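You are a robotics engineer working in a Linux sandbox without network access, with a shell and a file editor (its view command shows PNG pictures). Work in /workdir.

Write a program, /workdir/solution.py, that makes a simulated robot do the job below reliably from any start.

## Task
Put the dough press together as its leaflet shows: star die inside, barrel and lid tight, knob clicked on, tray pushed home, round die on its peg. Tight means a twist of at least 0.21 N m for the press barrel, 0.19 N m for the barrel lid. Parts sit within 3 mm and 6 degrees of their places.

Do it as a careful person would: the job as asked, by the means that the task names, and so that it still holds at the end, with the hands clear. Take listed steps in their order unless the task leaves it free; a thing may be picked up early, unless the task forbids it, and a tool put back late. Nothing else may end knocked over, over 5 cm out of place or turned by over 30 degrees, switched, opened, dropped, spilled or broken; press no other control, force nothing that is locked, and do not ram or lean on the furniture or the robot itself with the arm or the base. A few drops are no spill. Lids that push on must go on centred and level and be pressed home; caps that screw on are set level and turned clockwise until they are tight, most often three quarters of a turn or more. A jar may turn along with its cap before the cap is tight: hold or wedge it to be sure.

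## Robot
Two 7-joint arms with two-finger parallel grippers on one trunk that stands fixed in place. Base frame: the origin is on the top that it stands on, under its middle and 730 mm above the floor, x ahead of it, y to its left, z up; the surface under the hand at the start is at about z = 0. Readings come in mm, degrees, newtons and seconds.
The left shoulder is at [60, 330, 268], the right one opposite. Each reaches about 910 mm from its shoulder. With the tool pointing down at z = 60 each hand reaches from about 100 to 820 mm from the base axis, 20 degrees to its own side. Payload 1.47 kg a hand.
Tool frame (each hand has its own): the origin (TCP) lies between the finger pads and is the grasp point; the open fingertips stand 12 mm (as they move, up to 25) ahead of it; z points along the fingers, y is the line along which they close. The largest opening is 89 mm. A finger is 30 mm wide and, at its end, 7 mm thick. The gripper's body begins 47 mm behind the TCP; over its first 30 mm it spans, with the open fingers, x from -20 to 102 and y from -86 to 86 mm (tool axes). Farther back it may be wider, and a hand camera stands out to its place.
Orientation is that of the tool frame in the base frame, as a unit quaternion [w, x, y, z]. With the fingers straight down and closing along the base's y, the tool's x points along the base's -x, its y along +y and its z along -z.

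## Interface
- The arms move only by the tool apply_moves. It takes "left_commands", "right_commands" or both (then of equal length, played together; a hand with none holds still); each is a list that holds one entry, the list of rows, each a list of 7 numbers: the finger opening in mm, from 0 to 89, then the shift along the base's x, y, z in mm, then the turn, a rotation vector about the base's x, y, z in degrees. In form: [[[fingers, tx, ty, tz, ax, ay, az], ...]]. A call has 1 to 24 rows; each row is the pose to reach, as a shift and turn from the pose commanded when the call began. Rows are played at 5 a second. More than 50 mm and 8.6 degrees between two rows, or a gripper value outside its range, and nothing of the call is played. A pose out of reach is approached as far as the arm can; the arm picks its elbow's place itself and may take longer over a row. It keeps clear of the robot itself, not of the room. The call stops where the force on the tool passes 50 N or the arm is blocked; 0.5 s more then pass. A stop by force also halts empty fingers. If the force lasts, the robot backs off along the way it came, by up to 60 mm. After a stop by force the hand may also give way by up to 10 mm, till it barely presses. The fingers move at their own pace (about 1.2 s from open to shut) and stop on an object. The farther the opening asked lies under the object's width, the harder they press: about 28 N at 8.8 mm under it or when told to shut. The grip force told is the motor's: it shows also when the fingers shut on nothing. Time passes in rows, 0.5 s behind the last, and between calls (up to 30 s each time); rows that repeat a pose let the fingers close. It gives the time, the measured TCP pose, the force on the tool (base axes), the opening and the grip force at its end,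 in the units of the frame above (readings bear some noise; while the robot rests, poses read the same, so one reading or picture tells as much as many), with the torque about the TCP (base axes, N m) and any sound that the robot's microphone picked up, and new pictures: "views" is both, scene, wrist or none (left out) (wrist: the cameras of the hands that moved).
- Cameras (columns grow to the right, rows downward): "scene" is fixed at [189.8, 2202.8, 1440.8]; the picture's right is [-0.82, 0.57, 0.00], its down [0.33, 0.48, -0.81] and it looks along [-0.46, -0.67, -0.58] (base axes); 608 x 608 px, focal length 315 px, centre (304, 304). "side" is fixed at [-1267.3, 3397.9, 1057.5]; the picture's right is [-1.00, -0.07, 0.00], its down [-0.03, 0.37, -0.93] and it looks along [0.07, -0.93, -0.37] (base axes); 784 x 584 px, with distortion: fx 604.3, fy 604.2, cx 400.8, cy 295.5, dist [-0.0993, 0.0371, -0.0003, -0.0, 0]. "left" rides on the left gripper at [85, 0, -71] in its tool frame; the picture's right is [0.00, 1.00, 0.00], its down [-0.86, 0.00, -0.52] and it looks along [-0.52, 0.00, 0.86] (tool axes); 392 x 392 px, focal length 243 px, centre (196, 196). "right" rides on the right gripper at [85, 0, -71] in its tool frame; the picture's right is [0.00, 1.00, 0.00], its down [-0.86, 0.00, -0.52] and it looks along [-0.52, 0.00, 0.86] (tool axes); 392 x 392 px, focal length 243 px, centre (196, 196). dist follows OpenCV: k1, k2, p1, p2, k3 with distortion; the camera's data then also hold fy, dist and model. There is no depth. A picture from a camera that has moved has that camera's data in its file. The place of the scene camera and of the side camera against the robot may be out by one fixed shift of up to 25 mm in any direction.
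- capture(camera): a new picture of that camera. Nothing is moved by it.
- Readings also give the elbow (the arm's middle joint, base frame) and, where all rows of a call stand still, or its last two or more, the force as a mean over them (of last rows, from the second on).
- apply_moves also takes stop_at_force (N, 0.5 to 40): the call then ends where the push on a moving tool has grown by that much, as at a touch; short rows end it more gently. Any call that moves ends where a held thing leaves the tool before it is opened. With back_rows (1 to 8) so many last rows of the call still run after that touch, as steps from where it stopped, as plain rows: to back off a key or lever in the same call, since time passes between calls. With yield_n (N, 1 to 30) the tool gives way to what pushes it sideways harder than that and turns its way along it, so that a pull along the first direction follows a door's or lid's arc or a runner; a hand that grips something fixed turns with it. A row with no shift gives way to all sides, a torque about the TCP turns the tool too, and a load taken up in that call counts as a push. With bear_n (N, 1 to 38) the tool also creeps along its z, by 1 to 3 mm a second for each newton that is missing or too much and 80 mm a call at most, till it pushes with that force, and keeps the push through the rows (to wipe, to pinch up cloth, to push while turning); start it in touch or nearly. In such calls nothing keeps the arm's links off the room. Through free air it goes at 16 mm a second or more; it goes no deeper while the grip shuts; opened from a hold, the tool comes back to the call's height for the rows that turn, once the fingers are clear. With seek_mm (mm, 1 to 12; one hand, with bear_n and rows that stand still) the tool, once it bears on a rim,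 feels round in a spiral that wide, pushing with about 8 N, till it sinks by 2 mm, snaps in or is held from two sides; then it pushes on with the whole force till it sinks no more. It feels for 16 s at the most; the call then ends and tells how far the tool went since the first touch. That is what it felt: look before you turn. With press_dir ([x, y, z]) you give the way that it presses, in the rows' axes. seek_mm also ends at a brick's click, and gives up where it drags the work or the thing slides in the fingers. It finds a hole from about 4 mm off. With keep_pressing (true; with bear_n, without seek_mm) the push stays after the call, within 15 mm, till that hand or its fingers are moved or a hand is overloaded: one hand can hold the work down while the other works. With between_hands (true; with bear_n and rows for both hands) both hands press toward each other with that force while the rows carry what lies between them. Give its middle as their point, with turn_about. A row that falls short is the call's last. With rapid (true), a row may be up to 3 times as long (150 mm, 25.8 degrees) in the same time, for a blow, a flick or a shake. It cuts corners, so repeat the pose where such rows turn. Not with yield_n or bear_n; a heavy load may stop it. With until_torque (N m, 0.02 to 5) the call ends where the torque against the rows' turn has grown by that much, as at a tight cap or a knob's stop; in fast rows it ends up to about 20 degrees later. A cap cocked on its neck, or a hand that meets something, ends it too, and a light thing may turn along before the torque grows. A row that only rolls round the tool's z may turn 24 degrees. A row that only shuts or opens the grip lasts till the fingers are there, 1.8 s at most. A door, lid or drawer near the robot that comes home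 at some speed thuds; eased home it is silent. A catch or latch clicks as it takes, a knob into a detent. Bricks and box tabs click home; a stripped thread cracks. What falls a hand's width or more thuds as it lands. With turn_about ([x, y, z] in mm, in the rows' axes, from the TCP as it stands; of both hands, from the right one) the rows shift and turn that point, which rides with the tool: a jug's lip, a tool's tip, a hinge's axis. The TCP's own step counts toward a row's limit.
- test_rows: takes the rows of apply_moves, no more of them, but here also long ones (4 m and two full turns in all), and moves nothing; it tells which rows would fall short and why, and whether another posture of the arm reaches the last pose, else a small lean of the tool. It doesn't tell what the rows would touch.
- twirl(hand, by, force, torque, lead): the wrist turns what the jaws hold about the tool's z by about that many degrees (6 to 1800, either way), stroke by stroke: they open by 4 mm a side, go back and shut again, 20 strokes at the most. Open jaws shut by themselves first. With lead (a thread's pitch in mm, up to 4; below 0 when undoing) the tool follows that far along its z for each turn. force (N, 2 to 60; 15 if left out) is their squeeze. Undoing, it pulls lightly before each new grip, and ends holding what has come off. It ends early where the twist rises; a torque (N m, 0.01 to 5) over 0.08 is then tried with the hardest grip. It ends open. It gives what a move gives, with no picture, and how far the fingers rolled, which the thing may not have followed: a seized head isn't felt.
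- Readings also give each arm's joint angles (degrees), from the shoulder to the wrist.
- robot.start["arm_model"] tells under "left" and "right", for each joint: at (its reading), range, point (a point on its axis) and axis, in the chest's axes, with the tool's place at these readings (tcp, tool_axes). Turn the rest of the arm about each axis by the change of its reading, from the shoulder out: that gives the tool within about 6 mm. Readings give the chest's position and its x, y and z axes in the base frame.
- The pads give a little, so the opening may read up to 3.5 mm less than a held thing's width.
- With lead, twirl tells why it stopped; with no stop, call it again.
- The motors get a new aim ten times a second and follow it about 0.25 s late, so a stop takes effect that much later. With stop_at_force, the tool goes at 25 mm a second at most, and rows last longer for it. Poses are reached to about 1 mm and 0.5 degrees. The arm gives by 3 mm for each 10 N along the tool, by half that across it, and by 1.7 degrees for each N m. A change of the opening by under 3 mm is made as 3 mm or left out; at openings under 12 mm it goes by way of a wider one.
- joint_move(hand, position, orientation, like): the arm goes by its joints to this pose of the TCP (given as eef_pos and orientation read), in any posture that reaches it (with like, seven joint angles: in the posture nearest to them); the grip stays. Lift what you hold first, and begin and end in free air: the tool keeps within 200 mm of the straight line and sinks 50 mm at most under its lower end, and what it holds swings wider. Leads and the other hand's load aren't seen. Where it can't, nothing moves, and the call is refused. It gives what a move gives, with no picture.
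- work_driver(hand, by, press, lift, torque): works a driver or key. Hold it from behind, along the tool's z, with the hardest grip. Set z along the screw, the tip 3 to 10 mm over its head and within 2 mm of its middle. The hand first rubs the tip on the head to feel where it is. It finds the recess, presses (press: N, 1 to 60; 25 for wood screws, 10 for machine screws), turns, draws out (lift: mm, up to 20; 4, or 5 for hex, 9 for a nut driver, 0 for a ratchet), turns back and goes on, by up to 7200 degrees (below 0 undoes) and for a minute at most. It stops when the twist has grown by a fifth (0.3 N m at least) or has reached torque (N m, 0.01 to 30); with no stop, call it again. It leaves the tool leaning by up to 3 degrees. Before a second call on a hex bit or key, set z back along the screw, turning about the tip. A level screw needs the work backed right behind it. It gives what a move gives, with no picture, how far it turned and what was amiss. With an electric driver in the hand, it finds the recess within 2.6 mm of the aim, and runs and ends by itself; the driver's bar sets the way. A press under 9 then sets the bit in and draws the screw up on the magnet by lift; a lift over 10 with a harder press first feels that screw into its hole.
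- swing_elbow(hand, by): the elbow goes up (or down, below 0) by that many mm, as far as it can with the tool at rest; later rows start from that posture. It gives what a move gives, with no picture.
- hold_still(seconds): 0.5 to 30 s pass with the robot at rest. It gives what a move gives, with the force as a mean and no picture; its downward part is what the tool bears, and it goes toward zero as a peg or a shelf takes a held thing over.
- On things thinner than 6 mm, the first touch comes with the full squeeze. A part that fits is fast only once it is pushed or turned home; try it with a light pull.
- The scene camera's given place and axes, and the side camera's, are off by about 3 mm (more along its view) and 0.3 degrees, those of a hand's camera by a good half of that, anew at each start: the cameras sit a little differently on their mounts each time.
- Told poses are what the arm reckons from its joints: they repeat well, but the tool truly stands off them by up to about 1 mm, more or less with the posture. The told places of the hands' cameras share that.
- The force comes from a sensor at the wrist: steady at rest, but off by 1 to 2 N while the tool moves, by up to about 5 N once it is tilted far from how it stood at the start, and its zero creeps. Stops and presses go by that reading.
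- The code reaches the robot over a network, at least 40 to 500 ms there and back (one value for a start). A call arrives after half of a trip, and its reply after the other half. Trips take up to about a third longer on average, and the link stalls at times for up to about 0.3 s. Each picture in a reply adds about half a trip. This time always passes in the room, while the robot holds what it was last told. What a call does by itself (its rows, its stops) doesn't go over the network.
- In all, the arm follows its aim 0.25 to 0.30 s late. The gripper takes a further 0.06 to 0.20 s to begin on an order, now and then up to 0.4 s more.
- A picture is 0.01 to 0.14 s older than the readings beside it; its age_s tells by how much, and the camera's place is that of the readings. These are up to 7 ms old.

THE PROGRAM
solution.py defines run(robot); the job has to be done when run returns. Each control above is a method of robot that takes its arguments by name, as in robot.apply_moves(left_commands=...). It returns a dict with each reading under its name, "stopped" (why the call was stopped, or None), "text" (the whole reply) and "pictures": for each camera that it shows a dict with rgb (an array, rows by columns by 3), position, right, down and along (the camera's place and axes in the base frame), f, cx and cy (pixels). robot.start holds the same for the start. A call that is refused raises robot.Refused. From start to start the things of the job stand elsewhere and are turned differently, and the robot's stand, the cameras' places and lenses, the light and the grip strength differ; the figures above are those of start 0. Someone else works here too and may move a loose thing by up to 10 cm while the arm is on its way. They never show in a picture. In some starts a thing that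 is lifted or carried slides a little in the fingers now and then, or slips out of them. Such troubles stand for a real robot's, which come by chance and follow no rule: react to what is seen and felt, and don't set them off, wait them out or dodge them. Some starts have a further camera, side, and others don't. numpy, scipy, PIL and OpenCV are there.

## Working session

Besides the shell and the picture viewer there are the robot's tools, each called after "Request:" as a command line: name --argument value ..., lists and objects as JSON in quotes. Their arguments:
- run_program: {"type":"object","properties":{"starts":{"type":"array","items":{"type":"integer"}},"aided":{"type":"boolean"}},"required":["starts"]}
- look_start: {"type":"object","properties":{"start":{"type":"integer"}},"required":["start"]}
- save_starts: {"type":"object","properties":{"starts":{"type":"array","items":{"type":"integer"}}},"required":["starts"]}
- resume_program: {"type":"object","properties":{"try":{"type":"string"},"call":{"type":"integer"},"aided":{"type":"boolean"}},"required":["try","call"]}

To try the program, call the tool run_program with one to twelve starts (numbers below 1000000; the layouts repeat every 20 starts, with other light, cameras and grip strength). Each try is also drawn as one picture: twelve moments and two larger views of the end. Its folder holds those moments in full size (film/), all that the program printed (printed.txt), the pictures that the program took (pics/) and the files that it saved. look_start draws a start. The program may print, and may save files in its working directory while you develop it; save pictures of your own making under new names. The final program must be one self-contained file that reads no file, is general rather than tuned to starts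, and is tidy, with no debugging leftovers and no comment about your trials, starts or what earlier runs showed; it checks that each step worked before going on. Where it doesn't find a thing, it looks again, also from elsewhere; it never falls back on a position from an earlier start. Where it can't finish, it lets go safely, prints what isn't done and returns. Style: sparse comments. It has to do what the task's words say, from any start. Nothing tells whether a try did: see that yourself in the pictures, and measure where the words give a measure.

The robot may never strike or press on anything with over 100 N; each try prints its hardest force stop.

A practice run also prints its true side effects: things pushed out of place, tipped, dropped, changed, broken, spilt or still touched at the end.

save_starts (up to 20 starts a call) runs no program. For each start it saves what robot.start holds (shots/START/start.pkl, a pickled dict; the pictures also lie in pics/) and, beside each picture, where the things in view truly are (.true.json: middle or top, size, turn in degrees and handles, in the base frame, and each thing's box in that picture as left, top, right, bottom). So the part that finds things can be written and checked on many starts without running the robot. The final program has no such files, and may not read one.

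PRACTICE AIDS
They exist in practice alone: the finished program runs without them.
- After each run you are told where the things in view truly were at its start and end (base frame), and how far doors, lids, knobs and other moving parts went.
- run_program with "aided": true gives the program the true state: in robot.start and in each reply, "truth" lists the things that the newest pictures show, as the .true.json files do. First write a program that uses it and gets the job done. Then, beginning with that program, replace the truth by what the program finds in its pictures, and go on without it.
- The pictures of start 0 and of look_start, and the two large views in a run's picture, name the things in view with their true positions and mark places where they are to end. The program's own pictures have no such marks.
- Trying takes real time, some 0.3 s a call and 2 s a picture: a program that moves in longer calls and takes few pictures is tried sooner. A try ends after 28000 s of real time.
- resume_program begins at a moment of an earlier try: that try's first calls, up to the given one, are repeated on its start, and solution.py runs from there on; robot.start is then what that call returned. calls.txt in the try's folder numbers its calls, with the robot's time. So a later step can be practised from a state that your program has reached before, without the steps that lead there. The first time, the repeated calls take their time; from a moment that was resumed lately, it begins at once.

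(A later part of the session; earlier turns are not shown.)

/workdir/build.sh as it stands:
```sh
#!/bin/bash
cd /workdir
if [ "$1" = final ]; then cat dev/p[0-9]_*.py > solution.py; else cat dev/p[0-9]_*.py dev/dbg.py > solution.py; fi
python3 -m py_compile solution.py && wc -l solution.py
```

```bash
cd /workdir && cat dev/p7_hands.py
```

```text
# Picking up and setting down

LEANS = (0, 15, -15, 30, -30, 45, -45, 56, -56)
GRIP = 14.0
COLLAR = 59.0
FINGERTIPS = np.array([(x, y, 0) for x in (-15, 15) for y in (-7, 7)])


@dataclass
class Grasp(Pose):
    """The tool's pose in a part's frame, the part's width there, and how little the grasp is liked."""
    width: float
    cost: float = 0.0

    @property
    def opening(self):
        return max(self.width + 12, 30)


def tips_at(tips, R, width, cost=0.0):
    return Grasp(tips - tip_reach(width) * R[:, 2], R, width, cost)


def holds(name, pose):
    """For a part in this pose: the lines the fingers can close along, and spots for the pads with its width there."""
    part, up = PARTS[name], pose.R[2]
    if name == TRAY and abs(up[1]) > 0.7:
        return [Z], [(part.middle + [x, 20 * np.sign(up[1]), 0], part.height) for x in (42, -42)]
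    if name == TRAY:
        return [Y], [(part.middle + x * X, part.width) for x in (0, 32, -32)]
    lines = [turn(Z, heading(up) + spin) @ Y for spin in range(0, 180, 12)]
    heights = {BARREL: (44, 60, 80), PLUNGER: (45, 65, 85, 104)}.get(name, [part.height / 2])
    spots = [(height * Z, part.width) for height in heights] + [(12 * Z, COLLAR)] * (name == BARREL and pose.tilt > 45)
    return [line for line in lines if abs(line @ up) < 0.6], spots[-1:] if pose.tilt > 135 else spots


def free_grasps(name, pose, rest, leans=LEANS):
    """Grasps that keep the fingertips off the ground both in this pose and in that resting pose."""
    lines, spots = holds(name, pose)
    grounds = [(p.R[2], PARTS[name].lowest(p) - p.p[2]) for p in (pose, rest)]
    grasps = []
    for y, (spot, width), lean in itertools.product(lines, spots, leans):
        z = turn(y, lean) @ np.cross(y, np.cross(y, pose.R[2]))
        z /= norm(z)
        x = np.cross(y, z)
        if any(z @ up > -0.45 for up, _ in grounds):
            continue
        room = [min(((spot + u * x) @ up - level - 3 - 15 * abs(x @ up) - (width / 2 + 13) * abs(y @ up)) / -(z @ up)
                    for up, level in grounds) for u in (0, 9, -9)]
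        deepest, u = max(zip(np.minimum(room, 14), (0, 9, -9)), key=lambda option: option[0] - abs(option[1]) / 9)
        for depth, roll in itertools.product([deepest, 4][:int(deepest > -1) + int(deepest > 9)], (1, -1)):
            grasps.append(tips_at(spot + u * x + depth * z, np.c_[roll * x, roll * y, z], width,
                                  (14 - depth) / 3 + abs(lean) / 30 + 8 * abs(y @ pose.R[2]) + 4 * (width == COLLAR or spot[2] > 90)))
    return grasps


def righted(name, pose):
    """The pose in which to let go of a part so that it ends on its foot; a squat one falls the last of the way."""
    tilt = {STAR_DIE: 35, ROUND_DIE: 35, KNOB: 20, LID: 20}.get(name, 0) * (pose.tilt > 60)
    return PARTS[name].resting((turn(Z, heading(pose.R[2])) @ turn(Y, tilt)).T if tilt else np.eye(3))


def clears(name, pose, grasp):
    """Whether the gripper can come straight down to this grasp and shut without meeting the part elsewhere."""
    pieces, balls = PARTS[name].pieces, hand_balls(grasp.opening)
    way = (pose * grasp).at(balls[:, :3]) + LIFTS[:6, None, None] * Z
    if (solid_distance(way, pose, pieces) - balls[:, 3]).min() < 0.5:
        return False
    if len(pieces) == 1 or grasp.width == COLLAR:
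        return True
    balls = hand_balls(grasp.width)
    return (solid_distance(grasp.at(balls[:, :3]), upright(), pieces[:1]) - balls[:, 3]).min() > 4


def gripper_gap(first, second):
    """Room between two grippers that hold one part by these grasps, as one comes and as the other goes."""
    ours, theirs = hand_balls(first.opening), hand_balls(second.opening)
    return min((norm(first.backed(a).at(ours[:, :3])[:, None] - second.backed(b).at(theirs[:, :3]))
                - ours[:, 3:] - theirs[:, 3]).min() for a, b in ((0, 0), (0, 15), (0, 35), (15, 0), (35, 0)))


class Hands(Looker):
    def descents(self, hand, poses, opening, skip=(), load=None):
        """For tool poses near things: the posture over each, and the cost of going straight down from there."""
        balls = hand_balls(opening)
        q, cost = np.zeros((len(poses), 7)), np.full(len(poses), 2 * BARRED)
        heights = (placed(poses, balls, 0)[..., 2] - balls[:, 3]).min(1)
        clear = np.nonzero((self.tool_gap(poses, balls, skip) >= 1.5) & (heights >= 0.5))[0]
        if len(clear):
            poses = [poses[k] for k in clear]
            lifts = self.lifts(poses, self.tool_balls(hand, load), 35) if load else self.lifts(poses, balls, 110)
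            things = np.min([self.tool_gap(poses, balls, skip, share * lifts) for share in (0, 0.1, 0.25, 0.5, 0.75, 1)], 0)
            q[clear], cost[clear] = self.postures(hand, [[pose.shifted(lift * Z), pose] for pose, lift in zip(poses, lifts)])
            cost[clear] += crowding(things)
        return q, cost

    def choose(self, name, grasps, afterwards):
        """The cheapest hand, grasp and posture over it; afterwards(hand, grasp) is the cost of what follows."""
        pose, options, best, least = self.bench.parts[name], [], None, BARRED
        grasps = [grasp for grasp in grasps if clears(name, pose, grasp)]
        for hand, opening in itertools.product(HANDS, {grasp.opening for grasp in grasps}):
            alike = [grasp for grasp in grasps if grasp.opening == opening]
            q, cost = self.descents(hand, [pose * grasp for grasp in alike], opening, [name])
            options += zip(cost + [grasp.cost for grasp in alike], itertools.repeat(hand), alike, q)
        for k, (cost, hand, grasp, q) in enumerate(sorted(options, key=lambda option: option[0])):
            if cost > least - 1.5 or best and k > 40:
                break
            cost += afterwards(hand, grasp)
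            if cost < least:
                best, least = (hand, grasp, q), cost
        if best is None:
            raise Awkward(f"there was no way to take the {name}")
        return best

    def close_on(self, hand, goal, grasp):
        """Move in to the goal and shut the fingers. Returns whether they now hold something of the right width."""
        if self.touch(hand, goal, 8, 5):
            return False
        self.grip(hand, grasp.width - GRIP)
        return abs(self.width(hand) - grasp.width + 1.5) < 4

    def pick(self, name, grasps, afterwards):
        """Take the part by one of these grasps and lift it. Returns the hand, or None where it has to be sought anew."""
        part, bench = PARTS[name], self.bench
        hand, grasp, q = self.choose(name, grasps, afterwards)
        self.travel(hand, q, grasp.opening)
        if not self.still_there(hand, name):
            return None
        self.go(hand, (bench.parts[name] * grasp).shifted(55 * Z))
        if not self.still_there(hand, name):
            return None
        pose = bench.parts[name]
        self.go(hand, (pose * grasp).shifted(50 * Z))
        view = self.close_on(hand, pose * grasp, grasp) and self.look(hand)
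        if not view or bare_share(view, part, pose) > 0.6:
            self.grip(hand, grasp.opening + 6)
            self.go(hand, (pose * grasp).shifted(55 * Z))
            bench.forget(name)
            self.whim += 2
            return None
        held = view.tool.inverse() * bench.parts.pop(name)
        held.p[1] = grasp.inverse().p[1]
        sag = None if name == PLUNGER else fit_slide(view, part, view.tool * held)
        self.load[hand] = Load(name, held, self.width(hand), settled(name, pose), sag)
        if self.touch(hand, self.aim[hand].shifted(10 * Z), 12, 5):
            self.let_go(hand, pose)
            self.rise(hand)
            raise Trouble(f"the {name} was stuck")
        self.rise(hand)
        return hand

    def check_hold(self, hand):
        """See whether the part has slid in the fingers since it was taken, and allow for it."""
        load, view = self.load[hand], self.look(hand)
        sag = None if load.sag is None else fit_slide(view, PARTS[load.name], view.tool * load.held)
        if sag is not None and abs(sag - load.sag) > 2:
            load.held = load.held.shifted((load.sag - sag) * view.tool.R[2])

    def let_go(self, hand, pose):
        """Open the fingers and leave the part in this pose."""
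        load, self.load[hand] = self.load[hand], None
        self.bench.parts[load.name], self.doubt[load.name] = pose, 3.0
        self.grip(hand, max(load.width + 14, 30))

    def free_spots(self, hands, name):
        """Clear places on the table that these arms reach with ease."""
        bench = self.bench
        spots = np.array([(x, y, 0) for x in range(200, 601, 40) for y in range(-520, 441, 40)], float)
        room = np.min([np.minimum(bench.room_distance(spots + z * Z), bench.clutter_distance(spots + z * Z, [name]))
                       for z in (10, 60)], 0)
        cost = np.max([np.abs(norm(spots - self.arms[hand].foot) - 400) for hand in hands], 0) \
            + norm(spots - bench.stand.p) / 3 + 4 * np.maximum(0, 130 - room) + 1000 * (room < 75)
        return spots[np.argsort(cost)[:12:2]]

    def set_down_plan(self, hand, load, then=()):
        """The best place to rest the load so that one of the (hand, grasp) pairs in then can take it again.

        Returns its pose there, a posture over it, and the cost."""
        then = [pair for pair in then if pair[0] == hand] or then
        spots = self.free_spots({hand, *(h for h, _ in then)}, load.name)
        frames = [upright(*spot[:2], yaw) for spot in spots for yaw in YAWS[::2]]
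        places, rest = [frame * load.rest for frame in frames], settled(load.name, load.rest)
        poses = [place * load.held.inverse() for place in places]
        q, cost = self.descents(hand, poses, max(load.width + 14, 30), [load.name], load)
        cost += np.arange(len(places)) // 12 / 4
        if then:
            cost += np.min([self.descents(h, [f * rest * g for f in frames], g.opening, [load.name])[1] for h, g in then], 0)
        best = int(np.argmin(cost))
        return places[best], q[best], cost[best]

    def set_down(self, hand, then=()):
        load = self.load[hand]
        place, q, cost = self.set_down_plan(hand, load, then)
        if cost >= BARRED:
            place, q, cost = self.set_down_plan(hand, load)
        if cost >= BARRED:
            raise Trouble(f"there was no place to set the {load.name} down")
        self.travel(hand, q)
        goal = place * load.held.inverse()
        self.go(hand, goal.shifted(25 * Z))
        self.touch(hand, goal.shifted(-14 * Z))
        doubtful = self.aim[hand].p[2] > goal.p[2] + 12 or load.name in self.bench.tumbled
        self.let_go(hand, place)
        self.go(hand, self.aim[hand].backed(50).shifted(10 * Z))
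        if doubtful:
            self.bench.forget(load.name, place.p)

    def move(self, name, rest, then=()):
        """Take the part and set it on a free spot in this resting pose."""
        def afterwards(hand, grasp):
            return self.set_down_plan(hand, Load(name, grasp.inverse(), grasp.width, rest))[2] + 8 * (hand not in dict(then or [(hand, 0)]))

        hand = self.pick(name, free_grasps(name, self.bench.parts[name], rest), afterwards)
        if hand:
            self.load[hand].rest = rest
            self.set_down(hand, then)

    def meeting(self, giver, first, seconds):
        """Where the hands can meet in the air: the part's pose, the taker's grasp and each arm's posture before it."""
        taker, options = other(giver), []
        spots = [np.array([x, y, z]) for x in (250, 330) for y in (-120, 0, 120) for z in (250, 340)]
        turns = [turn(Z, 90 * self.arms[taker].inward + swing) @ turn(Y, pitch) @ turn(Z, roll)
                 for swing in (-25, 0, 25) for pitch in (90, 130) for roll in range(0, 360, 45)]
        for second in seconds:
            places = [Pose(spot, R) * second.inverse() for spot in spots for R in turns]
            q, cost = {}, np.array([place.p[2] / 100 for place in places])
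            for hand, grasp in ((giver, first), (taker, second)):
                tracks = [[(place * grasp).backed(80), place * grasp] for place in places]
                q[hand], strain = self.postures(hand, tracks)
                for poses in zip(*tracks):
                    cost += strain / 2 + crowding(self.tool_gap(poses, hand_balls(grasp.opening)) - ROOM)
            for k in np.argsort(cost)[:20]:
                if between(self.arms[giver].balls(q[giver][k]), self.arms[taker].balls(q[taker][k])[0])[0] > ROOM:
                    options.append((cost[k], places[k], second, {hand: q[hand][k] for hand in HANDS}))
        cost, *plan = min(options, key=lambda option: option[0], default=[BARRED])
        if cost >= BARRED:
            raise Trouble("there was no place for the hands to meet")
        return plan

    def turn_over(self, name, then):
        """Take a part that lies the wrong way up, pass it to the other hand and set it on its foot."""
        pose, seconds = self.bench.parts[name], free_grasps(name, upright(), upright(), (0,))

        def partners(grasp):
            merits = [min(gripper_gap(grasp, second), 12) - second.cost / 3 for second in seconds]
            return [seconds[k] for k in np.argsort(merits)[:-3:-1] if merits[k] > 1]

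        giver = self.pick(name, free_grasps(name, pose, pose, LEANS[:5]), lambda _, grasp: BARRED * (not partners(grasp)))
        if not giver:
            return
        taker, load = other(giver), self.load[giver]
        first = load.held.inverse()
        first = Grasp(first.p, first.R, load.width)
        place, second, postures = self.meeting(giver, first, partners(first))
        self.travel(giver, postures[giver])
        self.grip(taker, second.opening + 4)
        self.follow(taker, postures[taker])
        self.go(giver, place * first)
        self.go(taker, (place * second).backed(40))
        if not self.close_on(taker, place * second, second):
            self.grip(taker, second.opening + 4)
            self.go(taker, (place * second).backed(80))
            raise Trouble(f"the {name} could not be passed to the other hand")
        self.load = {giver: None, taker: Load(name, second.inverse(), self.width(taker), upright())}
        self.grip(giver, first.opening)
        self.go(giver, (place * first).backed(80))
        self.go(taker, (place * second).backed(80))
        self.set_down(taker, then)

    def ways_out(self, name):
        """Straight ways along which the part can slide, the one that ends in the most open place first."""
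        bench, pose, ways = self.bench, self.bench.parts[name], []
        points, middle = pose.at(PARTS[name].points) + 3 * Z, pose.at(PARTS[name].middle)

        def room(points):
            feet = [rod_distance(points, arm.foot, arm.foot + 260 * Z, 62) for arm in self.arms.values()]
            return np.min([bench.room_distance(points), bench.clutter_distance(points, [name]), *feet])

        for yaw in YAWS:
            steps = np.arange(15.0, 121, 15)[:, None] * (turn(Z, yaw) @ X)
            free = np.logical_and.accumulate([room(points + step) > min(room(points), 0) - 1 for step in steps])
            if free[1]:
                end = middle + steps[free][-1]
                ways.append((room(end + [[0, 0, 30], [0, 0, 70]]) - norm(end[:2] - [300, 0]) / 4, steps[free][-1]))
        return [way for _, way in sorted(ways, key=lambda way: -way[0])]

    def drag(self, name):
        """Press shut fingertips on a part that they can't get round, and draw it toward open table."""
        part, pose, balls = PARTS[name], self.bench.parts[name], hand_balls(0)
        middle, starts = pose.at(part.middle), []
        ends = [40 * X, -40 * X] if name == TRAY else [35 * Z, -35 * Z] if part.height > 100 else []
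        for spot in [middle] + [pose.at(part.middle + end) for end in ends]:
            column = spot + np.arange(70, -1, -1)[:, None] * Z
            top = column[np.argmax(solid_distance(column, pose, part.pieces) < 0)] - (3 if part.cavity is None else 11) * Z
            for yaw, lean, roll in itertools.product(YAWS, (20, 40, 55), range(0, 360, 90)):
                R = turn(Z, yaw) @ turn(Y, lean) @ DOWN @ turn(Z, roll)
                corners = FINGERTIPS @ R.T
                starts.append(tips_at(top - corners[corners[:, 2].argsort()[:2]].mean(0), R, 0))
        reaches = {hand: self.descents(hand, starts, 0, [name]) for hand in HANDS}
        for way, hand in itertools.product(self.ways_out(name)[:5], sorted(HANDS, key=lambda hand: reaches[hand][1].min())):
            q, cost = reaches[hand]
            some = np.argsort(cost)[:30]
            tracks = [[starts[k].shifted(share * way) for share in np.linspace(0, 1, 5)] for k in some]
            cost = cost[some] + self.postures(hand, tracks)[1] + [crowding(self.tool_gap(t, balls, [name]).min()) for t in tracks]
            if cost.min() < BARRED:
                break
        else:
            raise Awkward(f"there was no way to get at the {name}")
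        best = some[cost.argmin()]
        self.travel(hand, q[best], 0)
        self.bench.forget(name, middle + way)
        self.go(hand, starts[best].shifted(30 * Z))
        if self.touch(hand, starts[best].shifted(-12 * Z)):
            self.go(hand, self.aim[hand].shifted(-1.5 * Z))
        self.line(hand, self.aim[hand].shifted(way), 4, stop_at_force=15)

    def straighten(self, name, then):
        """Bring the part a step nearer to standing on its foot where one of the pairs in then can take it."""
        pose = self.bench.parts[name]
        rest = settled(name, pose)
        with suppress(Awkward):
            if pose.tilt > 115 or name == TRAY and abs(pose.R[2, 1]) > 0.7:
                return self.turn_over(name, then)
            return self.move(name, righted(name, pose), then)
        with suppress(Awkward):
            if rest.tilt > 1:
                righting = [g for g in free_grasps(name, rest, righted(name, rest), (45, -45)) if g.width != COLLAR]
                return self.move(name, rest, list(itertools.product(HANDS, righting[-4:])))
        self.drag(name)
```

```bash
cd /workdir && cat dev/p8_job.py; cat dev/dbg.py
```

```text
# The job

# Heights of the fingertips over a round part's foot as it is put in place
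TIPS = {STAR_DIE: [4.5], BARREL: [62, 80], PLUNGER: [92], LID: [3], KNOB: [4], ROUND_DIE: [2.5]}
# Where the tray's middle is along its rails as it is set on the plate, and how far its ends are from the middle
MOUTH, TRAY_END = -120.0, 56.0
# How far from its place a part's top may be felt
LEEWAY = 2.2


def seating_grasps(name):
    """Grasps by which the part can be put in place: from above, or across the tray with the fingertips over the rails."""
    width = PARTS[name].width
    if name != TRAY:
        return [tips_at(height * Z, turn(Z, yaw) @ DOWN, width, 3 * k) for k, height in enumerate(TIPS[name]) for yaw in YAWS]
    grasps = []
    for end, x, lean, roll in itertools.product((0, 180), (-44, -33, -22), (-10, 0, 10, 20, 30), (0, 180)):
        tips = turn(Z, end) @ [x, 0, 11 + 15 * abs(np.sin(np.radians(lean)))]
        grasps.append(tips_at(tips, turn(Z, end) @ turn(Y, -lean) @ DOWN @ turn(Z, roll), width))
    return grasps


class Job(Hands):
    def __init__(self, robot):
        super().__init__(robot)
        self.to_take_off = set()

    def foot(self, hand):
        """The pose of the held part in the stand's frame."""
        return self.bench.stand.inverse() * self.pose(hand) * self.load[hand].held

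    def seating_plan(self, hand, load):
        """How best to bring the load to its seat: its pose at the end, a posture to begin from, and the cost."""
        if load.name == TRAY:
            return self.sliding_plan(hand, load)
        seat, grasp = SEATS[load.name], load.held.inverse()
        places = [self.bench.stand * seat.pose(yaw) for yaw in YAWS]
        poses = [place * grasp for place in places]
        balls = hand_balls(max(load.width + 14, 30))
        things = self.tool_gap(poses, balls[balls[:, 2] < -15], [load.name])
        lift = seat.entry + 35 - seat.z
        lift -= min(0, self.headroom(poses, self.tool_balls(hand, load), lift).min())
        best, q, cost = self.cheapest(hand, [[pose.shifted(lift * Z), pose] for pose in poses], crowding(things))
        return places[best], q, cost

    def sliding_plan(self, hand, load):
        """The tray is slid in as far as the gripper has room, if it can be till the plate bears it."""
        grasp, stops = load.held.inverse(), np.linspace(MOUTH, SEATS[TRAY].x, 34)
        yaw = 180 * (grasp.at(tip_reach(load.width) * Z)[0] > 0)
        places = [self.bench.stand * upright(x, 0, yaw, PLATE_TOP) for x in stops]
        poses = [place * grasp for place in places]
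        balls = hand_balls(load.width + 14)
        balls[balls[:, 2] < -30, 3] += 2.5
        room = np.minimum.accumulate(self.tool_gap(poses, balls, [TRAY]))
        last = max(int((room > 0.5).sum()) - 1, 0)
        q, cost = self.descents(hand, poses[:1], load.width, [TRAY], load)
        cost = cost[0] + self.postures(hand, [[poses[0], poses[last]]])[1][0] / 2
        return places[last], q[0], cost + (len(stops) - last) / 8 + max(0, -72 - stops[last]) + BARRED * (stops[last] < -79)

    def fetch(self, name):
        """Find the part, set it right if need be, take it and bring it to the press. Returns the hand and its goal."""
        def seating(hand, grasp):
            return self.seating_plan(hand, Load(name, grasp.inverse(), grasp.width, upright()))[2]

        def uses():
            return [pair for pair in itertools.product(HANDS, grasps[::len(grasps) // 8]) if seating(*pair) < BARRED]

        grasps = seating_grasps(name)
        for _ in range(8):
            try:
                pose = self.locate(name)
                grounds = [0] if name == TRAY else self.bench.grounds(pose.p)
                if pose.tilt > 3 or np.abs(pose.p[2] - grounds).min() > 3:
                    raise Awkward(f"the {name} does not stand on its foot")
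                hand = self.pick(name, grasps, seating)
            except Awkward:
                self.straighten(name, uses())
                continue
            if hand:
                place, q, cost = self.seating_plan(hand, self.load[hand])
                if cost < BARRED:
                    self.travel(hand, q)
                    self.check_hold(hand)
                    return hand, place
                self.set_down(hand, uses())
        raise Trouble(f"the {name} could not be taken")

    def surround(self, name, height):
        """Bring open fingers round a part that rests so high over its place. Returns the hand."""
        grasp = seating_grasps(name)[0]
        load = Load(name, grasp.inverse(), grasp.width, upright())
        hand, place, q, cost = min(((hand, *self.seating_plan(hand, load)) for hand in HANDS), key=lambda plan: plan[3])
        if cost >= BARRED:
            raise Blocked(f"there was no way to the {name}")
        self.travel(hand, q, grasp.opening + 2)
        self.go(hand, (place * grasp).shifted((height + 45) * Z))
        self.touch(hand, (place * grasp).shifted(height * Z), 8, 5)
        return hand

    def lower(self, name):
        """Have a round part rest on its seat. Returns the hand, whose fingers stand open round it."""
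        seat = SEATS[name]
        off = (self.bench.stand * seat.pose()).inverse() * self.locate(name)
        if norm(off.p[:2]) < 5 and abs(off.p[2]) < seat.slack + 3 and off.tilt < 8 and name not in self.to_take_off:
            return self.surround(name, max(off.p[2], 0))
        hand, place = self.fetch(name)
        load = self.load[hand]
        for feeling_round in (False, True) * 2:
            if feeling_round:
                self.play(hand, np.zeros((3, 6)), bear_n=8, seek_mm=5)
                self.go(hand, self.aim[hand].shifted(2 * Z))
            else:
                self.go(hand, (place * load.held.inverse()).shifted((seat.entry + 18 - seat.z) * Z))
            self.touch(hand, self.aim[hand].shifted((seat.z - 12 - self.foot(hand).p[2]) * Z))
            self.check_hold(hand)
            tips_on_neck = name == STAR_DIE and self.pose(hand).p[2] - tip_reach(load.width) < NECK_TOP + 1
            if self.foot(hand).p[2] < seat.z + seat.slack or tips_on_neck:
                self.let_go(hand, place)
                return hand
        raise Trouble(f"the {name} did not go down into its place")

    def feel(self, hand, top, R, opening):
        """Touch down with the fingertips on this point of the stand's frame. Returns how far over it they stopped."""
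        goal = tips_at(self.bench.stand.at(top), R, opening)
        self.go(hand, Pose(np.r_[self.aim[hand].p[:2], goal.p[2] + 22], self.aim[hand].R))
        self.grip(hand, opening)
        self.go(hand, goal.shifted(18 * Z))
        self.touch(hand, goal.shifted(-6 * Z), step=1.5)
        return self.pose(hand).p[2] - goal.p[2]

    def standing_out(self, hand, name):
        """How far a round part's top stands over its place."""
        seat, axes = SEATS[name], self.aim[hand].R
        R = turn(Z, heading(axes[:, 1]) - 90) @ DOWN
        return self.feel(hand, seat.pose().at(PARTS[name].height * Z), R, seat.feeler)

    def conclude(self, hand, name, fault):
        """Take the hand away, and count the part as fitted unless there is a fault."""
        self.go(hand, self.aim[hand].shifted(25 * Z))
        self.bench.parts[name] = self.bench.stand * SEATS[name].pose()
        if fault:
            self.rise(hand)
            self.bench.forget(name, self.pose(hand).p)
            self.to_take_off |= {name} - {BARREL, LID}
            raise Trouble(f"the {name} {fault}")
        self.bench.fitted.add(name)

    def drop_in(self, name):
        hand = self.lower(name)
        self.conclude(hand, name, abs(self.standing_out(hand, name)) > LEEWAY and "does not sit in its place")

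    def twirl(self, hand, by, **options):
        text = self.call("twirl", hand=hand, by=by, force=15, lead=float(np.copysign(3, by)), **options)["text"]
        self.aimed(hand)
        self.opening[hand] = self.width(hand)
        return text

    def screw_on(self, name):
        hand = self.lower(name)
        grasp, opening = self.aim[hand], self.opening[hand]
        tight = any("rose to the torque" in self.twirl(hand, 1100, torque=0.35) for _ in range(2))
        height = self.standing_out(hand, name)
        fault = abs(height) > LEEWAY or not tight
        if fault:
            self.go(hand, self.aim[hand].shifted(5 * Z))
            self.grip(hand, opening)
            self.touch(hand, grasp.shifted(-3 * Z))
            self.unscrew(hand, name, height)
        self.conclude(hand, name, fault and "did not screw down tight")

    def unscrew(self, hand, name, height):
        """Undo a part that stands so high over its place between the open fingers, and set it aside if it comes off."""
        held = self.pose(hand).inverse() * self.bench.stand * SEATS[name].pose().shifted(height * Z)
        if "still held" in self.twirl(hand, -1500):
            self.grip(hand, PARTS[name].width - GRIP)
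            self.load[hand] = Load(name, held, self.width(hand), upright())
            self.bench.forget(name)
            raise Trouble(f"the {name} had to be taken off again")

    def click_on(self, name):
        hand, clicked = self.lower(name), False
        height = self.standing_out(hand, name)
        for force in (33, 36, 40):
            if not clicked and -3 < height < 6:
                clicked = "snap" in self.line(hand, self.aim[hand].shifted(-30 * Z), 1.5, stop_at_force=force)["text"]
                height = self.standing_out(hand, name)
        self.conclude(hand, name, abs(height) > (3.0 if clicked else 1.2) and "did not click on")

    def push_home(self, x):
        """Push the tray, its middle now at x, to its stop with shut fingertips. Returns the hand and whether it is home."""
        stand, home, balls, options = self.bench.stand, SEATS[TRAY].x, hand_balls(0), []
        rim = SEATS[TRAY].pose().at([-TRAY_END, 0, PARTS[TRAY].height])

        def behind(x, lean, roll):
            R = turn(Y, -lean) @ DOWN @ turn(Z, roll)
            corner = FINGERTIPS[np.argmax(FINGERTIPS @ R[0])] @ R.T
            return stand * tips_at(np.array([x - TRAY_END - corner[0], 0, 30 - corner[2]]), R, 0)

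        for first, last, roll in itertools.product((-10, 0, 10, 20), (8, 16, 25), range(0, 360, 45)):
            poses = [behind(*step, roll) for step in np.linspace([x - 9, first], [home, last], 6)]
            feeling = tips_at(stand.at(rim), poses[-1].R, 0)
            room = self.tool_gap(poses + [feeling], balls[balls[:, 2] < -15], [TRAY]).min()
            options.append((crowding(room) + abs(last - first) / 15 + 2 * (roll % 90 > 0) + 2 * (roll % 180 > 0), poses[0], poses[-1]))
        extra, starts, ends = zip(*sorted(options, key=lambda option: option[0])[:30])
        plans = []
        for hand in HANDS:
            q, cost = self.descents(hand, starts, 0, [TRAY])
            cost += extra + self.postures(hand, list(zip(starts, ends)))[1] + 3 * (hand in self.parked)
            plans += zip(cost, itertools.repeat(hand), q, starts, ends)
        cost, hand, q, start, end = min(plans, key=lambda plan: plan[0])
        if cost >= BARRED:
            raise Trouble("there was no room to push the tray home")
        self.travel(hand, q, 0)
        self.go(hand, start.shifted(30 * Z))
        if self.touch(hand, start, step=4):
            return hand, False
        self.touch(hand, end.shifted(6 * stand.R[:, 0]), 8, 3)
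        tips = (stand.inverse() * self.pose(hand)).at(FINGERTIPS + tip_reach(0) * Z)
        short = home - TRAY_END - tips[:, 0].max()
        self.go(hand, self.aim[hand].shifted(-4 * stand.R[:, 0]))
        return hand, -4 < short < 2.8 and abs(self.feel(hand, rim, end.R, 0)) < 2.5

    def between_rails(self, hand):
        """Lower the tray's front onto the plate; where it lands on a rail, try a little to either side."""
        for side in (0, 1.5, -1.5, 0, 3, -3):
            self.go(hand, self.aim[hand].shifted((PLATE_TOP + 14 - self.foot(hand).p[2]) * Z))
            front = max(self.foot(hand).at([TRAY_END * X, -TRAY_END * X]), key=lambda end: end[0])
            self.go(hand, self.aim[hand].shifted((side - front[1]) * self.bench.stand.R[:, 1]))
            self.line(hand, self.aim[hand].shifted(-18 * Z), 1.5, stop_at_force=4)
            if self.foot(hand).p[2] < PLATE_TOP + 3.5:
                return
        raise Trouble("the tray did not go down between its rails")

    def start_tray(self):
        """Fetch the tray, set its front on the plate and slide it between the rails. Returns how far along it is."""
        (hand, place), stand = self.fetch(TRAY), self.bench.stand
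        way = stand.R[:, 0]
        reach = (place.p - stand.p) @ way
        mouth = (place * self.load[hand].held.inverse()).shifted((MOUTH - reach) * way)
        self.go(hand, mouth.shifted(24 * Z))
        self.check_hold(hand)
        self.between_rails(hand)
        self.touch(hand, self.aim[hand].shifted((reach - MOUTH) * way + Z), 8, 3)
        x = self.foot(hand).p[0]
        if x < min(reach - 5, -80):
            raise Trouble("the tray caught on its rails")
        self.let_go(hand, stand * upright(x, 0, 0, PLATE_TOP))
        self.go(hand, self.aim[hand].backed(35))
        return x

    def slide_in(self, name):
        pose = self.bench.stand.inverse() * self.locate(name)
        x, y, z = pose.p - PLATE_TOP * Z
        on_rails = x > -86 and abs(y) < 4 and abs(z) < 3 and pose.tilt < 4 and abs(pose.R[1, 0]) < 0.1
        hand, home = self.push_home(x if on_rails else self.start_tray())
        self.conclude(hand, name, not home and "is not home")

    def recover(self, name):
        """After trouble: put down what is held, look for the part anew, and plan a little differently from now on."""
        self.whim += 2
        self.call("hold_still", seconds=2.0)
        for hand in HANDS:
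            self.aimed(hand)
        for hand, load in list(self.load.items()):
            if load:
                self.set_down(hand)
                self.bench.forget(load.name, self.pose(hand).p)
        self.bench.forget(name)

    def fit(self, name):
        step = {BARREL: self.screw_on, LID: self.screw_on, KNOB: self.click_on, TRAY: self.slide_in}.get(name, self.drop_in)
        troubles, self.whim, self.shunned = [], 0.0, []
        while len(troubles) < 12 and sum(isinstance(trouble, Missing) for trouble in troubles) < 2:
            try:
                if troubles:
                    self.recover(name)
                return step(name)
            except Trouble as trouble:
                troubles.append(trouble)
        raise troubles[-1]

    def withdraw(self):
        """Leave nothing in the hands, and take them out of the way."""
        for hand in HANDS:
            for _ in range(3):
                try:
                    self.aimed(hand)
                    if self.load[hand]:
                        self.put_away(hand)
                    self.park(hand, self.joints(other(hand)))
                    break
                except Trouble:
                    self.whim += 2

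    def put_away(self, hand):
        try:
            self.set_down(hand)
        except Trouble:
            if self.load[hand]:
                self.touch(hand, self.aim[hand].shifted(-self.aim[hand].p[2] * Z), step=4)
                self.let_go(hand, self.pose(hand) * self.load[hand].held)


def run(robot):
    job = Job(robot)
    try:
        job.survey()
        for name in STEPS:
            job.fit(name)
    except Trouble as trouble:
        print(f"Stopped, as {trouble}. Not fitted: {', '.join(name for name in STEPS if name not in job.bench.fitted)}.")
    job.withdraw()


import pickle as _pk, time as _time
np.set_printoptions(suppress=True,linewidth=200,precision=1)
_print=print; _LOG=open('log.txt','w')
def print(*a,**k):
    _print(*a,file=_LOG,flush=True)
    if str(a[0]).startswith('Stopped'): _print(*a)
SHOTS=[]; TRUTH={}; NCALL=[0]
class _Robot:
    def __init__(s,r): s.r=r; s.start=r.start; s.Refused=r.Refused; s.job=None
    def __getattr__(s,control):
        def f(**a):
            import sys
            self=s.job
            fr=sys._getframe(2); names=[]
            while fr and len(names)<5 and fr.f_code.co_name not in('run','<module>'):
                if fr.f_code.co_name not in('play','<genexpr>','<lambda>','look','line','w','call','joint_move'): names.append(fr.f_code.co_name)
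                fr=fr.f_back
            where='<'.join(names)
            try: r=getattr(s.r,control)(**a)
            except s.Refused as e:
                print('REFUSED',where,e); raise
            self.state.update(r); NCALL[0]+=1
            if r.get('truth'): TRUTH.update({o['name']:o for o in r['truth']})
            h=a.get('hand') or a.get('camera') or ('left' if 'left_commands' in a else 'right' if 'right_commands' in a else None)
            if control=='capture':
                L=self.load[h]
                SHOTS.append(dict(r['pictures'][h],hand=h,tag=where,pose=(self.pose(h).p,self.pose(h).R),st={k:v for k,v in self.state.items() if k not in('pictures','arm_model','text')},
                  fix=self.fix[h] and (self.fix[h].p,self.fix[h].R),load=L and (L.name,L.held.p,L.held.R),truth=r.get('truth'),call=NCALL[0],
                  leaflet=self.bench.leaflet and (self.bench.leaflet.p,self.bench.leaflet.R),
                  stand=self.bench.stand and (self.bench.stand.p,self.bench.stand.R),parts={n:(p.p,p.R) for n,p in self.bench.parts.items()}))
                note=''
                if L and r.get('truth'):
                    n=L.name; T=self.pose(h); P=T*L.held
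                    for o in r['truth']:
                        if o['name']==n: note=f" HELD {n} off(tool) {(np.array(o['centre'])-P.at(PARTS[n].middle))@T.R} tilt {o['tilt']} vs {P.tilt:.0f}"
                print(f'{NCALL[0]} shot{len(SHOTS)-1} {h} {where}'+note)
            elif control=='hold_still':
                if 'heard' in r['text']: print('heard while still',[l for l in r['text'].split('\n') if 'heard' in l])
            elif h:
                known=('clock','left_','right_','chest','head pan','left joints','right joints','hardest press','stops so far')
                extra=[l for l in r['text'].split('\n') if not l.startswith(known)]
                opt={k:v for k,v in a.items() if k not in('hand','position','orientation','like') and 'commands' not in k}
                P=self.pose(h)
                print(f"{NCALL[0]} t{r['clock']} {h[0]} {where} {opt or ''} p{P.p} tilt{np.degrees(np.arccos(np.clip(-P.R[2,2],-1,1))):.1f} F{np.array(r[h+'_force'])} M{r[h+'_moment']} w{self.width(h)}/{r[h+'_finger_force']} q{self.joints(h).round().astype(int).tolist()}"+(f" like-err{np.abs(self.joints(h)-a['like']).max():.0f}" if 'like' in a else '')+(' !! '+' | '.join(extra) if extra else ''))
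            return r
        return f
_init=Mover.__init__
def _i(self,robot):
    robot=_Robot(robot); robot.job=self; _init(self,robot)
Mover.__init__=_i
_ti=Trouble.__init__
def _t(self,*a): _ti(self,*a); print('TROUBLE',type(self).__name__,*a)
Trouble.__init__=_t
def _wrap(cls,name,show):
    f=getattr(cls,name)
    def w(self,*a,**k):
        t=_time.process_time(); r=f(self,*a,**k); m=show(self,a,r)
        if m is not None: print(name.upper(),m,f'cpu{_time.process_time()-t:.1f}')
        return r
    setattr(cls,name,w)
def _cmp(self,n):
    p=self.bench.parts.get(n); o=TRUTH.get(n)
    return f"{n} {p and p.at(PARTS[n].middle)} tilt {p and round(p.tilt)} truth {o and (o['centre'],o['tilt'])}"
_wrap(Job,'feel',lambda s,a,r:f'{r:.1f}')
_wrap(Job,'push_home',lambda s,a,r:f'from {a[0]:.1f} {r[1]}')
_wrap(Job,'foot',lambda s,a,r:f'{s.load[a[0]].name} {r.p}')
_wrap(Job,'examine',lambda s,a,r:_cmp(s,a[0]))
_wrap(Job,'choose',lambda s,a,r:_cmp(s,a[0])+f' {r[0]} n{len(a[1])}')
_wrap(Job,'route',lambda s,a,r:'none' if not r else f'{len(r)}' if len(r)>1 else None)
_wrap(Job,'meeting',lambda s,a,r:f'{r[0].p}')
_wrap(Job,'survey',lambda s,a,r:f'{s.bench.stand.p} {heading(s.bench.stand.R[:,0]):.2f} leaflet {s.bench.leaflet and s.bench.leaflet.p} {s.doubt}')
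_fs=fit_slide
def fit_slide(*a):
    r=_fs(*a); print('SLIDE',r); return r
def _save():
    _pk.dump(SHOTS,open('shots.pkl','wb'))
_run=run
def run(robot):
    t=_time.process_time()
    try: _run(robot)
    except Exception as e:
        import traceback; print(traceback.format_exc()); _print('EXC',repr(e)[:150])
    finally:
        _save(); print('cpu',round(_time.process_time()-t),'calls',NCALL[0])
_wrap(Job,"stem_shows",lambda s,a,r:f"{r}")
```

```bash
cd /workdir && ./build.sh && cp -r dev dev_bak5 && du -sh runs && df -h . | tail -1
```

```text
2005 solution.py
5.0G	runs
/dev/vda        252G  8.8G   73G  11% /
```

Request:
run_program --starts '[81,82,83,84,85,86,87,88,89,90,91,92]' --aided true

```text
start 81: the program ran to its end; ended at 797 s after 339 calls; force stops 0; side effects: none; picture: runs/033_start81/film.png
truly, at the start (base frame, mm): star die middle [232.0, 148.0, 6.0], turned 115.0 degrees; plunger middle [121.0, 136.0, 63.0], turned -120.0 degrees; catch tray middle [380.0, 383.0, 13.0], turned -161.0 degrees; round die middle [207.0, -49.0, 6.0], turned -65.0 degrees; press barrel middle [194.0, -246.0, 27.0], turned 96.0 degrees; barrel lid middle [467.0, -141.0, 10.0], turned 87.0 degrees; palm knob middle [317.0, -187.0, 15.0], turned 164.0 degrees; dough press leaflet middle [624.0, 10.0, 133.0], turned -90.0 degrees
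truly, at the end (base frame, mm): star die middle [370.0, 30.0, 90.0], turned 102.0 degrees; plunger middle [370.0, 30.0, 159.0], turned -134.0 degrees; catch tray middle [348.0, 30.0, 25.0], turned 90.0 degrees; round die middle [340.0, -74.0, 18.0], turned 177.0 degrees; press barrel middle [370.0, 30.0, 127.0], turned 139.0 degrees; barrel lid middle [370.0, 30.0, 176.0], turned 131.0 degrees; palm knob middle [370.0, 30.0, 224.0], turned 159.0 degrees

start 82: the program ran to its end; ended at 772 s after 329 calls; force stops 0; side effects: none; picture: runs/033_start82/film.png
truly, at the start (base frame, mm): star die middle [215.0, 63.0, 6.0], turned -129.0 degrees; plunger middle [467.0, 272.0, 63.0], turned 31.0 degrees; catch tray middle [206.0, 205.0, 13.0], turned -65.0 degrees; round die middle [456.0, -203.0, 6.0], turned -140.0 degrees; press barrel middle [226.0, -77.0, 27.0], turned -98.0 degrees; barrel lid middle [364.0, 199.0, 10.0], turned -157.0 degrees; palm knob middle [289.0, -326.0, 15.0], turned 155.0 degrees; dough press leaflet middle [613.0, -34.0, 133.0], turned -89.0 degrees
truly, at the end (base frame, mm): star die middle [370.0, 31.0, 90.0], turned -147.0 degrees; plunger middle [370.0, 31.0, 159.0], turned -28.0 degrees; catch tray middle [348.0, 30.0, 25.0], turned 90.0 degrees; round die middle [340.0, -75.0, 18.0], turned -13.0 degrees; press barrel middle [370.0, 30.0, 127.0], turned 9.0 degrees; barrel lid middle [370.0, 30.0, 176.0], turned 96.0 degrees; palm knob middle [370.0, 31.0, 224.0], turned -116.0 degrees

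start 83: the program ran to its end; ended at 773 s after 451 calls; force stops 0; side effects: none; picture: runs/033_start83/film.png
truly, at the start (base frame, mm): star die middle [320.0, 165.0, 6.0], turned 169.0 degrees; plunger middle [396.0, 80.0, 63.0], turned -175.0 degrees; catch tray middle [178.0, -199.0, 13.0], turned -34.0 degrees; round die middle [324.0, -15.0, 6.0], turned 162.0 degrees; press barrel middle [210.0, -549.0, 27.0], turned 18.0 degrees; barrel lid middle [415.0, -31.0, 10.0], turned -5.0 degrees; palm knob middle [260.0, -377.0, 15.0], turned -123.0 degrees; dough press leaflet middle [586.0, -180.0, 133.0], turned -92.0 degrees; caddy handle middle [460.0, 330.0, 67.0], turned -90.0 degrees
truly, at the end (base frame, mm): star die middle [370.0, -170.0, 90.0], turned 146.0 degrees; plunger middle [370.0, -170.0, 159.0], turned 126.0 degrees; catch tray middle [348.0, -170.0, 25.0], turned 90.0 degrees; round die middle [340.0, -274.0, 18.0], turned -56.0 degrees; press barrel middle [370.0, -170.0, 127.0], turned -48.0 degrees; barrel lid middle [370.0, -170.0, 176.0], turned -51.0 degrees; palm knob middle [370.0, -170.0, 224.0], turned -34.0 degrees

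start 84: the program ran to its end; ended at 699 s after 396 calls; force stops 0; side effects: none; picture: runs/033_start84/film.png
truly, at the start (base frame, mm): star die middle [419.0, 213.0, 6.0], turned 40.0 degrees; plunger middle [481.0, -8.0, 63.0], turned 49.0 degrees; catch tray middle [200.0, 275.0, 13.0], turned 147.0 degrees; round die middle [488.0, -160.0, 6.0], turned 86.0 degrees; press barrel middle [350.0, -277.0, 27.0], turned 178.0 degrees; barrel lid middle [242.0, -133.0, 10.0], turned -85.0 degrees; palm knob middle [91.0, -96.0, 15.0], turned -150.0 degrees; dough press leaflet middle [624.0, 10.0, 133.0], turned -90.0 degrees; caddy handle middle [460.0, 530.0, 67.0], turned -90.0 degrees; dye pot middle [360.0, 520.0, 29.0], turned -90.0 degrees; pot lid middle [260.0, 520.0, 11.0], turned -90.0 degrees
truly, at the end (base frame, mm): star die middle [370.0, 30.0, 90.0], turned 12.0 degrees; plunger middle [370.0, 30.0, 159.0], turned 56.0 degrees; catch tray middle [348.0, 31.0, 25.0], turned -90.0 degrees; round die middle [340.0, -74.0, 18.0], turned -171.0 degrees; press barrel middle [370.0, 30.0, 127.0], turned -78.0 degrees; barrel lid middle [370.0, 30.0, 176.0], turned -73.0 degrees; palm knob middle [370.0, 30.0, 224.0], turned -135.0 degrees

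start 85: the program ran to its end; ended at 690 s after 353 calls; force stops 0; side effects: none; picture: runs/033_start85/film.png
truly, at the start (base frame, mm): star die middle [225.0, 19.0, 6.0], turned -96.0 degrees; plunger middle [473.0, 113.0, 63.0], turned -163.0 degrees; catch tray middle [175.0, 142.0, 13.0], turned -157.0 degrees; round die middle [144.0, -96.0, 6.0], turned 8.0 degrees; press barrel middle [362.0, -248.0, 27.0], turned -161.0 degrees; barrel lid middle [477.0, 355.0, 10.0], turned -132.0 degrees; palm knob middle [221.0, -100.0, 15.0], turned 10.0 degrees; dough press leaflet middle [624.0, 10.0, 133.0], turned -90.0 degrees
truly, at the end (base frame, mm): plunger middle [370.0, 30.0, 159.0], turned 170.0 degrees; catch tray middle [348.0, 31.0, 25.0], turned 90.0 degrees; round die middle [340.0, -74.0, 18.0], turned -94.0 degrees; press barrel middle [370.0, 30.0, 127.0], turned -126.0 degrees; barrel lid middle [370.0, 30.0, 176.0], turned 134.0 degrees; palm knob middle [370.0, 30.0, 224.0], turned 19.0 degrees

start 86: the program ran to its end; ended at 715 s after 350 calls; force stops 0; side effects: none; picture: runs/033_start86/film.png
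truly, at the start (base frame, mm): star die middle [356.0, 218.0, 6.0], turned 54.0 degrees; plunger middle [467.0, 50.0, 63.0], turned -32.0 degrees; catch tray middle [535.0, 373.0, 13.0], turned 110.0 degrees; round die middle [299.0, -194.0, 6.0], turned -34.0 degrees; press barrel middle [398.0, -329.0, 27.0], turned 29.0 degrees; barrel lid middle [378.0, 382.0, 10.0], turned 69.0 degrees; palm knob middle [365.0, -118.0, 15.0], turned 38.0 degrees; dough press leaflet middle [621.0, 62.0, 133.0], turned -88.0 degrees
truly, at the end (base frame, mm): plunger middle [370.0, 80.0, 159.0], turned -14.0 degrees; catch tray middle [348.0, 81.0, 25.0], turned 90.0 degrees; round die middle [340.0, -24.0, 18.0], turned -106.0 degrees; press barrel middle [370.0, 80.0, 127.0], turned 108.0 degrees; barrel lid middle [370.0, 80.0, 176.0], turned 50.0 degrees; palm knob middle [370.0, 80.0, 224.0], turned 86.0 degrees

start 87: the program ran to its end; ended at 640 s after 332 calls; force stops 0; side effects: none; picture: runs/033_start87/film.png
truly, at the start (base frame, mm): star die middle [470.0, 263.0, 6.0], turned -170.0 degrees; plunger middle [483.0, 128.0, 63.0], turned 11.0 degrees; catch tray middle [227.0, 237.0, 13.0], turned -81.0 degrees; round die middle [287.0, -186.0, 6.0], turned 134.0 degrees; press barrel middle [411.0, -242.0, 27.0], turned 126.0 degrees; barrel lid middle [214.0, 51.0, 10.0], turned 8.0 degrees; palm knob middle [480.0, -125.0, 15.0], turned -79.0 degrees; dough press leaflet middle [624.0, 10.0, 133.0], turned -90.0 degrees
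truly, at the end (base frame, mm): star die middle [370.0, 30.0, 90.0], turned 175.0 degrees; plunger middle [370.0, 30.0, 159.0], turned 34.0 degrees; catch tray middle [348.0, 30.0, 25.0], turned 90.0 degrees; round die middle [340.0, -75.0, 18.0], turned 73.0 degrees; press barrel middle [370.0, 30.0, 127.0], turned 84.0 degrees; barrel lid middle [370.0, 30.0, 176.0], turned -36.0 degrees; palm knob middle [370.0, 30.0, 224.0], turned -88.0 degrees

start 88: the program ran to its end; ended at 824 s after 374 calls; force stops 0; side effects: none; picture: runs/033_start88/film.png
truly, at the start (base frame, mm): star die middle [295.0, 180.0, 6.0], turned 106.0 degrees; plunger middle [189.0, 386.0, 63.0], turned -159.0 degrees; catch tray middle [356.0, 356.0, 13.0], turned -106.0 degrees; round die middle [271.0, -191.0, 6.0], turned -164.0 degrees; press barrel middle [382.0, -243.0, 27.0], turned 174.0 degrees; barrel lid middle [604.0, 262.0, 10.0], turned 163.0 degrees; palm knob middle [252.0, -290.0, 15.0], turned -112.0 degrees; dough press leaflet middle [569.0, -51.0, 133.0], turned -90.0 degrees
truly, at the end (base frame, mm): plunger middle [370.0, 30.0, 159.0], turned 172.0 degrees; catch tray middle [348.0, 29.0, 25.0], turned 90.0 degrees; round die middle [341.0, -75.0, 18.0], turned -148.0 degrees; press barrel middle [370.0, 30.0, 127.0], turned -167.0 degrees; barrel lid middle [370.0, 30.0, 176.0], turned 144.0 degrees; palm knob middle [370.0, 30.0, 224.0], turned -7.0 degrees

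start 89: the program ran to its end; ended at 929 s after 561 calls; force stops 0; side effects: none; picture: runs/033_start89/film.png
truly, at the start (base frame, mm): star die middle [399.0, 177.0, 6.0], turned 110.0 degrees; plunger middle [468.0, 300.0, 63.0], turned -57.0 degrees; catch tray middle [192.0, 194.0, 13.0], turned -37.0 degrees; round die middle [67.0, -119.0, 6.0], turned 83.0 degrees; press barrel middle [348.0, -325.0, 27.0], turned -69.0 degrees; barrel lid middle [135.0, -26.0, 10.0], turned -168.0 degrees; palm knob middle [247.0, -374.0, 15.0], turned -60.0 degrees; dough press leaflet middle [568.0, -8.0, 133.0], turned -92.0 degrees
truly, at the end (base frame, mm): star die middle [320.0, 30.0, 90.0], turned 66.0 degrees; plunger middle [320.0, 30.0, 159.0], turned -138.0 degrees; catch tray middle [298.0, 29.0, 25.0], turned 90.0 degrees; round die middle [291.0, -75.0, 18.0], turned 82.0 degrees; press barrel middle [320.0, 30.0, 127.0], turned 160.0 degrees; barrel lid middle [320.0, 30.0, 176.0], turned -102.0 degrees; palm knob middle [320.0, 30.0, 224.0], turned 138.0 degrees

start 90: the program ran to its end; ended at 700 s after 379 calls; force stops 0; side effects: none; picture: runs/033_start90/film.png
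truly, at the start (base frame, mm): star die middle [179.0, 21.0, 6.0], turned -51.0 degrees; plunger middle [335.0, 175.0, 63.0], turned 44.0 degrees; catch tray middle [366.0, 357.0, 13.0], turned -146.0 degrees; round die middle [335.0, -256.0, 6.0], turned 37.0 degrees; press barrel middle [406.0, -67.0, 27.0], turned 95.0 degrees; barrel lid middle [166.0, 111.0, 10.0], turned -141.0 degrees; palm knob middle [272.0, -331.0, 15.0], turned 86.0 degrees; dough press leaflet middle [561.0, -57.0, 133.0], turned -90.0 degrees
truly, at the end (base frame, mm): star die middle [321.0, -20.0, 90.0], turned -67.0 degrees; plunger middle [320.0, -20.0, 159.0], turned 8.0 degrees; catch tray middle [298.0, -21.0, 25.0], turned 90.0 degrees; round die middle [290.0, -125.0, 18.0], turned -9.0 degrees; press barrel middle [320.0, -20.0, 127.0], turned -172.0 degrees; barrel lid middle [320.0, -20.0, 176.0], turned 163.0 degrees; palm knob middle [320.0, -20.0, 224.0], turned -140.0 degrees

start 91: the program ran to its end; ended at 672 s after 374 calls; force stops 0; side effects: none; picture: runs/033_start91/film.png
truly, at the start (base frame, mm): star die middle [480.0, 141.0, 6.0], turned -114.0 degrees; plunger middle [454.0, -42.0, 63.0], turned -50.0 degrees; catch tray middle [385.0, 282.0, 13.0], turned -121.0 degrees; round die middle [236.0, 44.0, 6.0], turned 149.0 degrees; press barrel middle [243.0, -308.0, 27.0], turned -135.0 degrees; barrel lid middle [372.0, 170.0, 10.0], turned 115.0 degrees; palm knob middle [457.0, -258.0, 15.0], turned 112.0 degrees; dough press leaflet middle [624.0, -90.0, 133.0], turned -90.0 degrees; caddy handle middle [460.0, 430.0, 67.0], turned -90.0 degrees
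truly, at the end (base frame, mm): plunger middle [370.0, -70.0, 159.0], turned -61.0 degrees; catch tray middle [348.0, -71.0, 25.0], turned 90.0 degrees; round die middle [340.0, -174.0, 18.0], turned -29.0 degrees; press barrel middle [370.0, -70.0, 127.0], turned 42.0 degrees; barrel lid middle [370.0, -70.0, 176.0], turned 113.0 degrees; palm knob middle [370.0, -70.0, 224.0], turned 172.0 degrees

start 92: the program ran to its end; ended at 798 s after 430 calls; force stops 0; side effects: none; picture: runs/033_start92/film.png
truly, at the start (base frame, mm): star die middle [204.0, 182.0, 6.0], turned 35.0 degrees; plunger middle [332.0, 283.0, 63.0], turned 14.0 degrees; catch tray middle [183.0, 392.0, 13.0], turned -2.0 degrees; round die middle [225.0, -187.0, 6.0], turned -165.0 degrees; press barrel middle [206.0, -332.0, 27.0], turned -50.0 degrees; barrel lid middle [359.0, 114.0, 10.0], turned -62.0 degrees; palm knob middle [97.0, -10.0, 15.0], turned -119.0 degrees; dough press leaflet middle [524.0, 10.0, 133.0], turned -90.0 degrees; caddy handle middle [360.0, 530.0, 67.0], turned -90.0 degrees; dye pot middle [260.0, 520.0, 29.0], turned -90.0 degrees
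truly, at the end (base frame, mm): star die middle [270.0, 29.0, 90.0], turned -88.0 degrees; plunger middle [270.0, 31.0, 159.0], turned -21.0 degrees; catch tray middle [248.0, 30.0, 25.0], turned 90.0 degrees; round die middle [241.0, -75.0, 18.0], turned 144.0 degrees; press barrel middle [270.0, 30.0, 127.0], turned -131.0 degrees; barrel lid middle [270.0, 30.0, 176.0], turned -108.0 degrees; palm knob middle [270.0, 31.0, 224.0], turned 119.0 degrees
```

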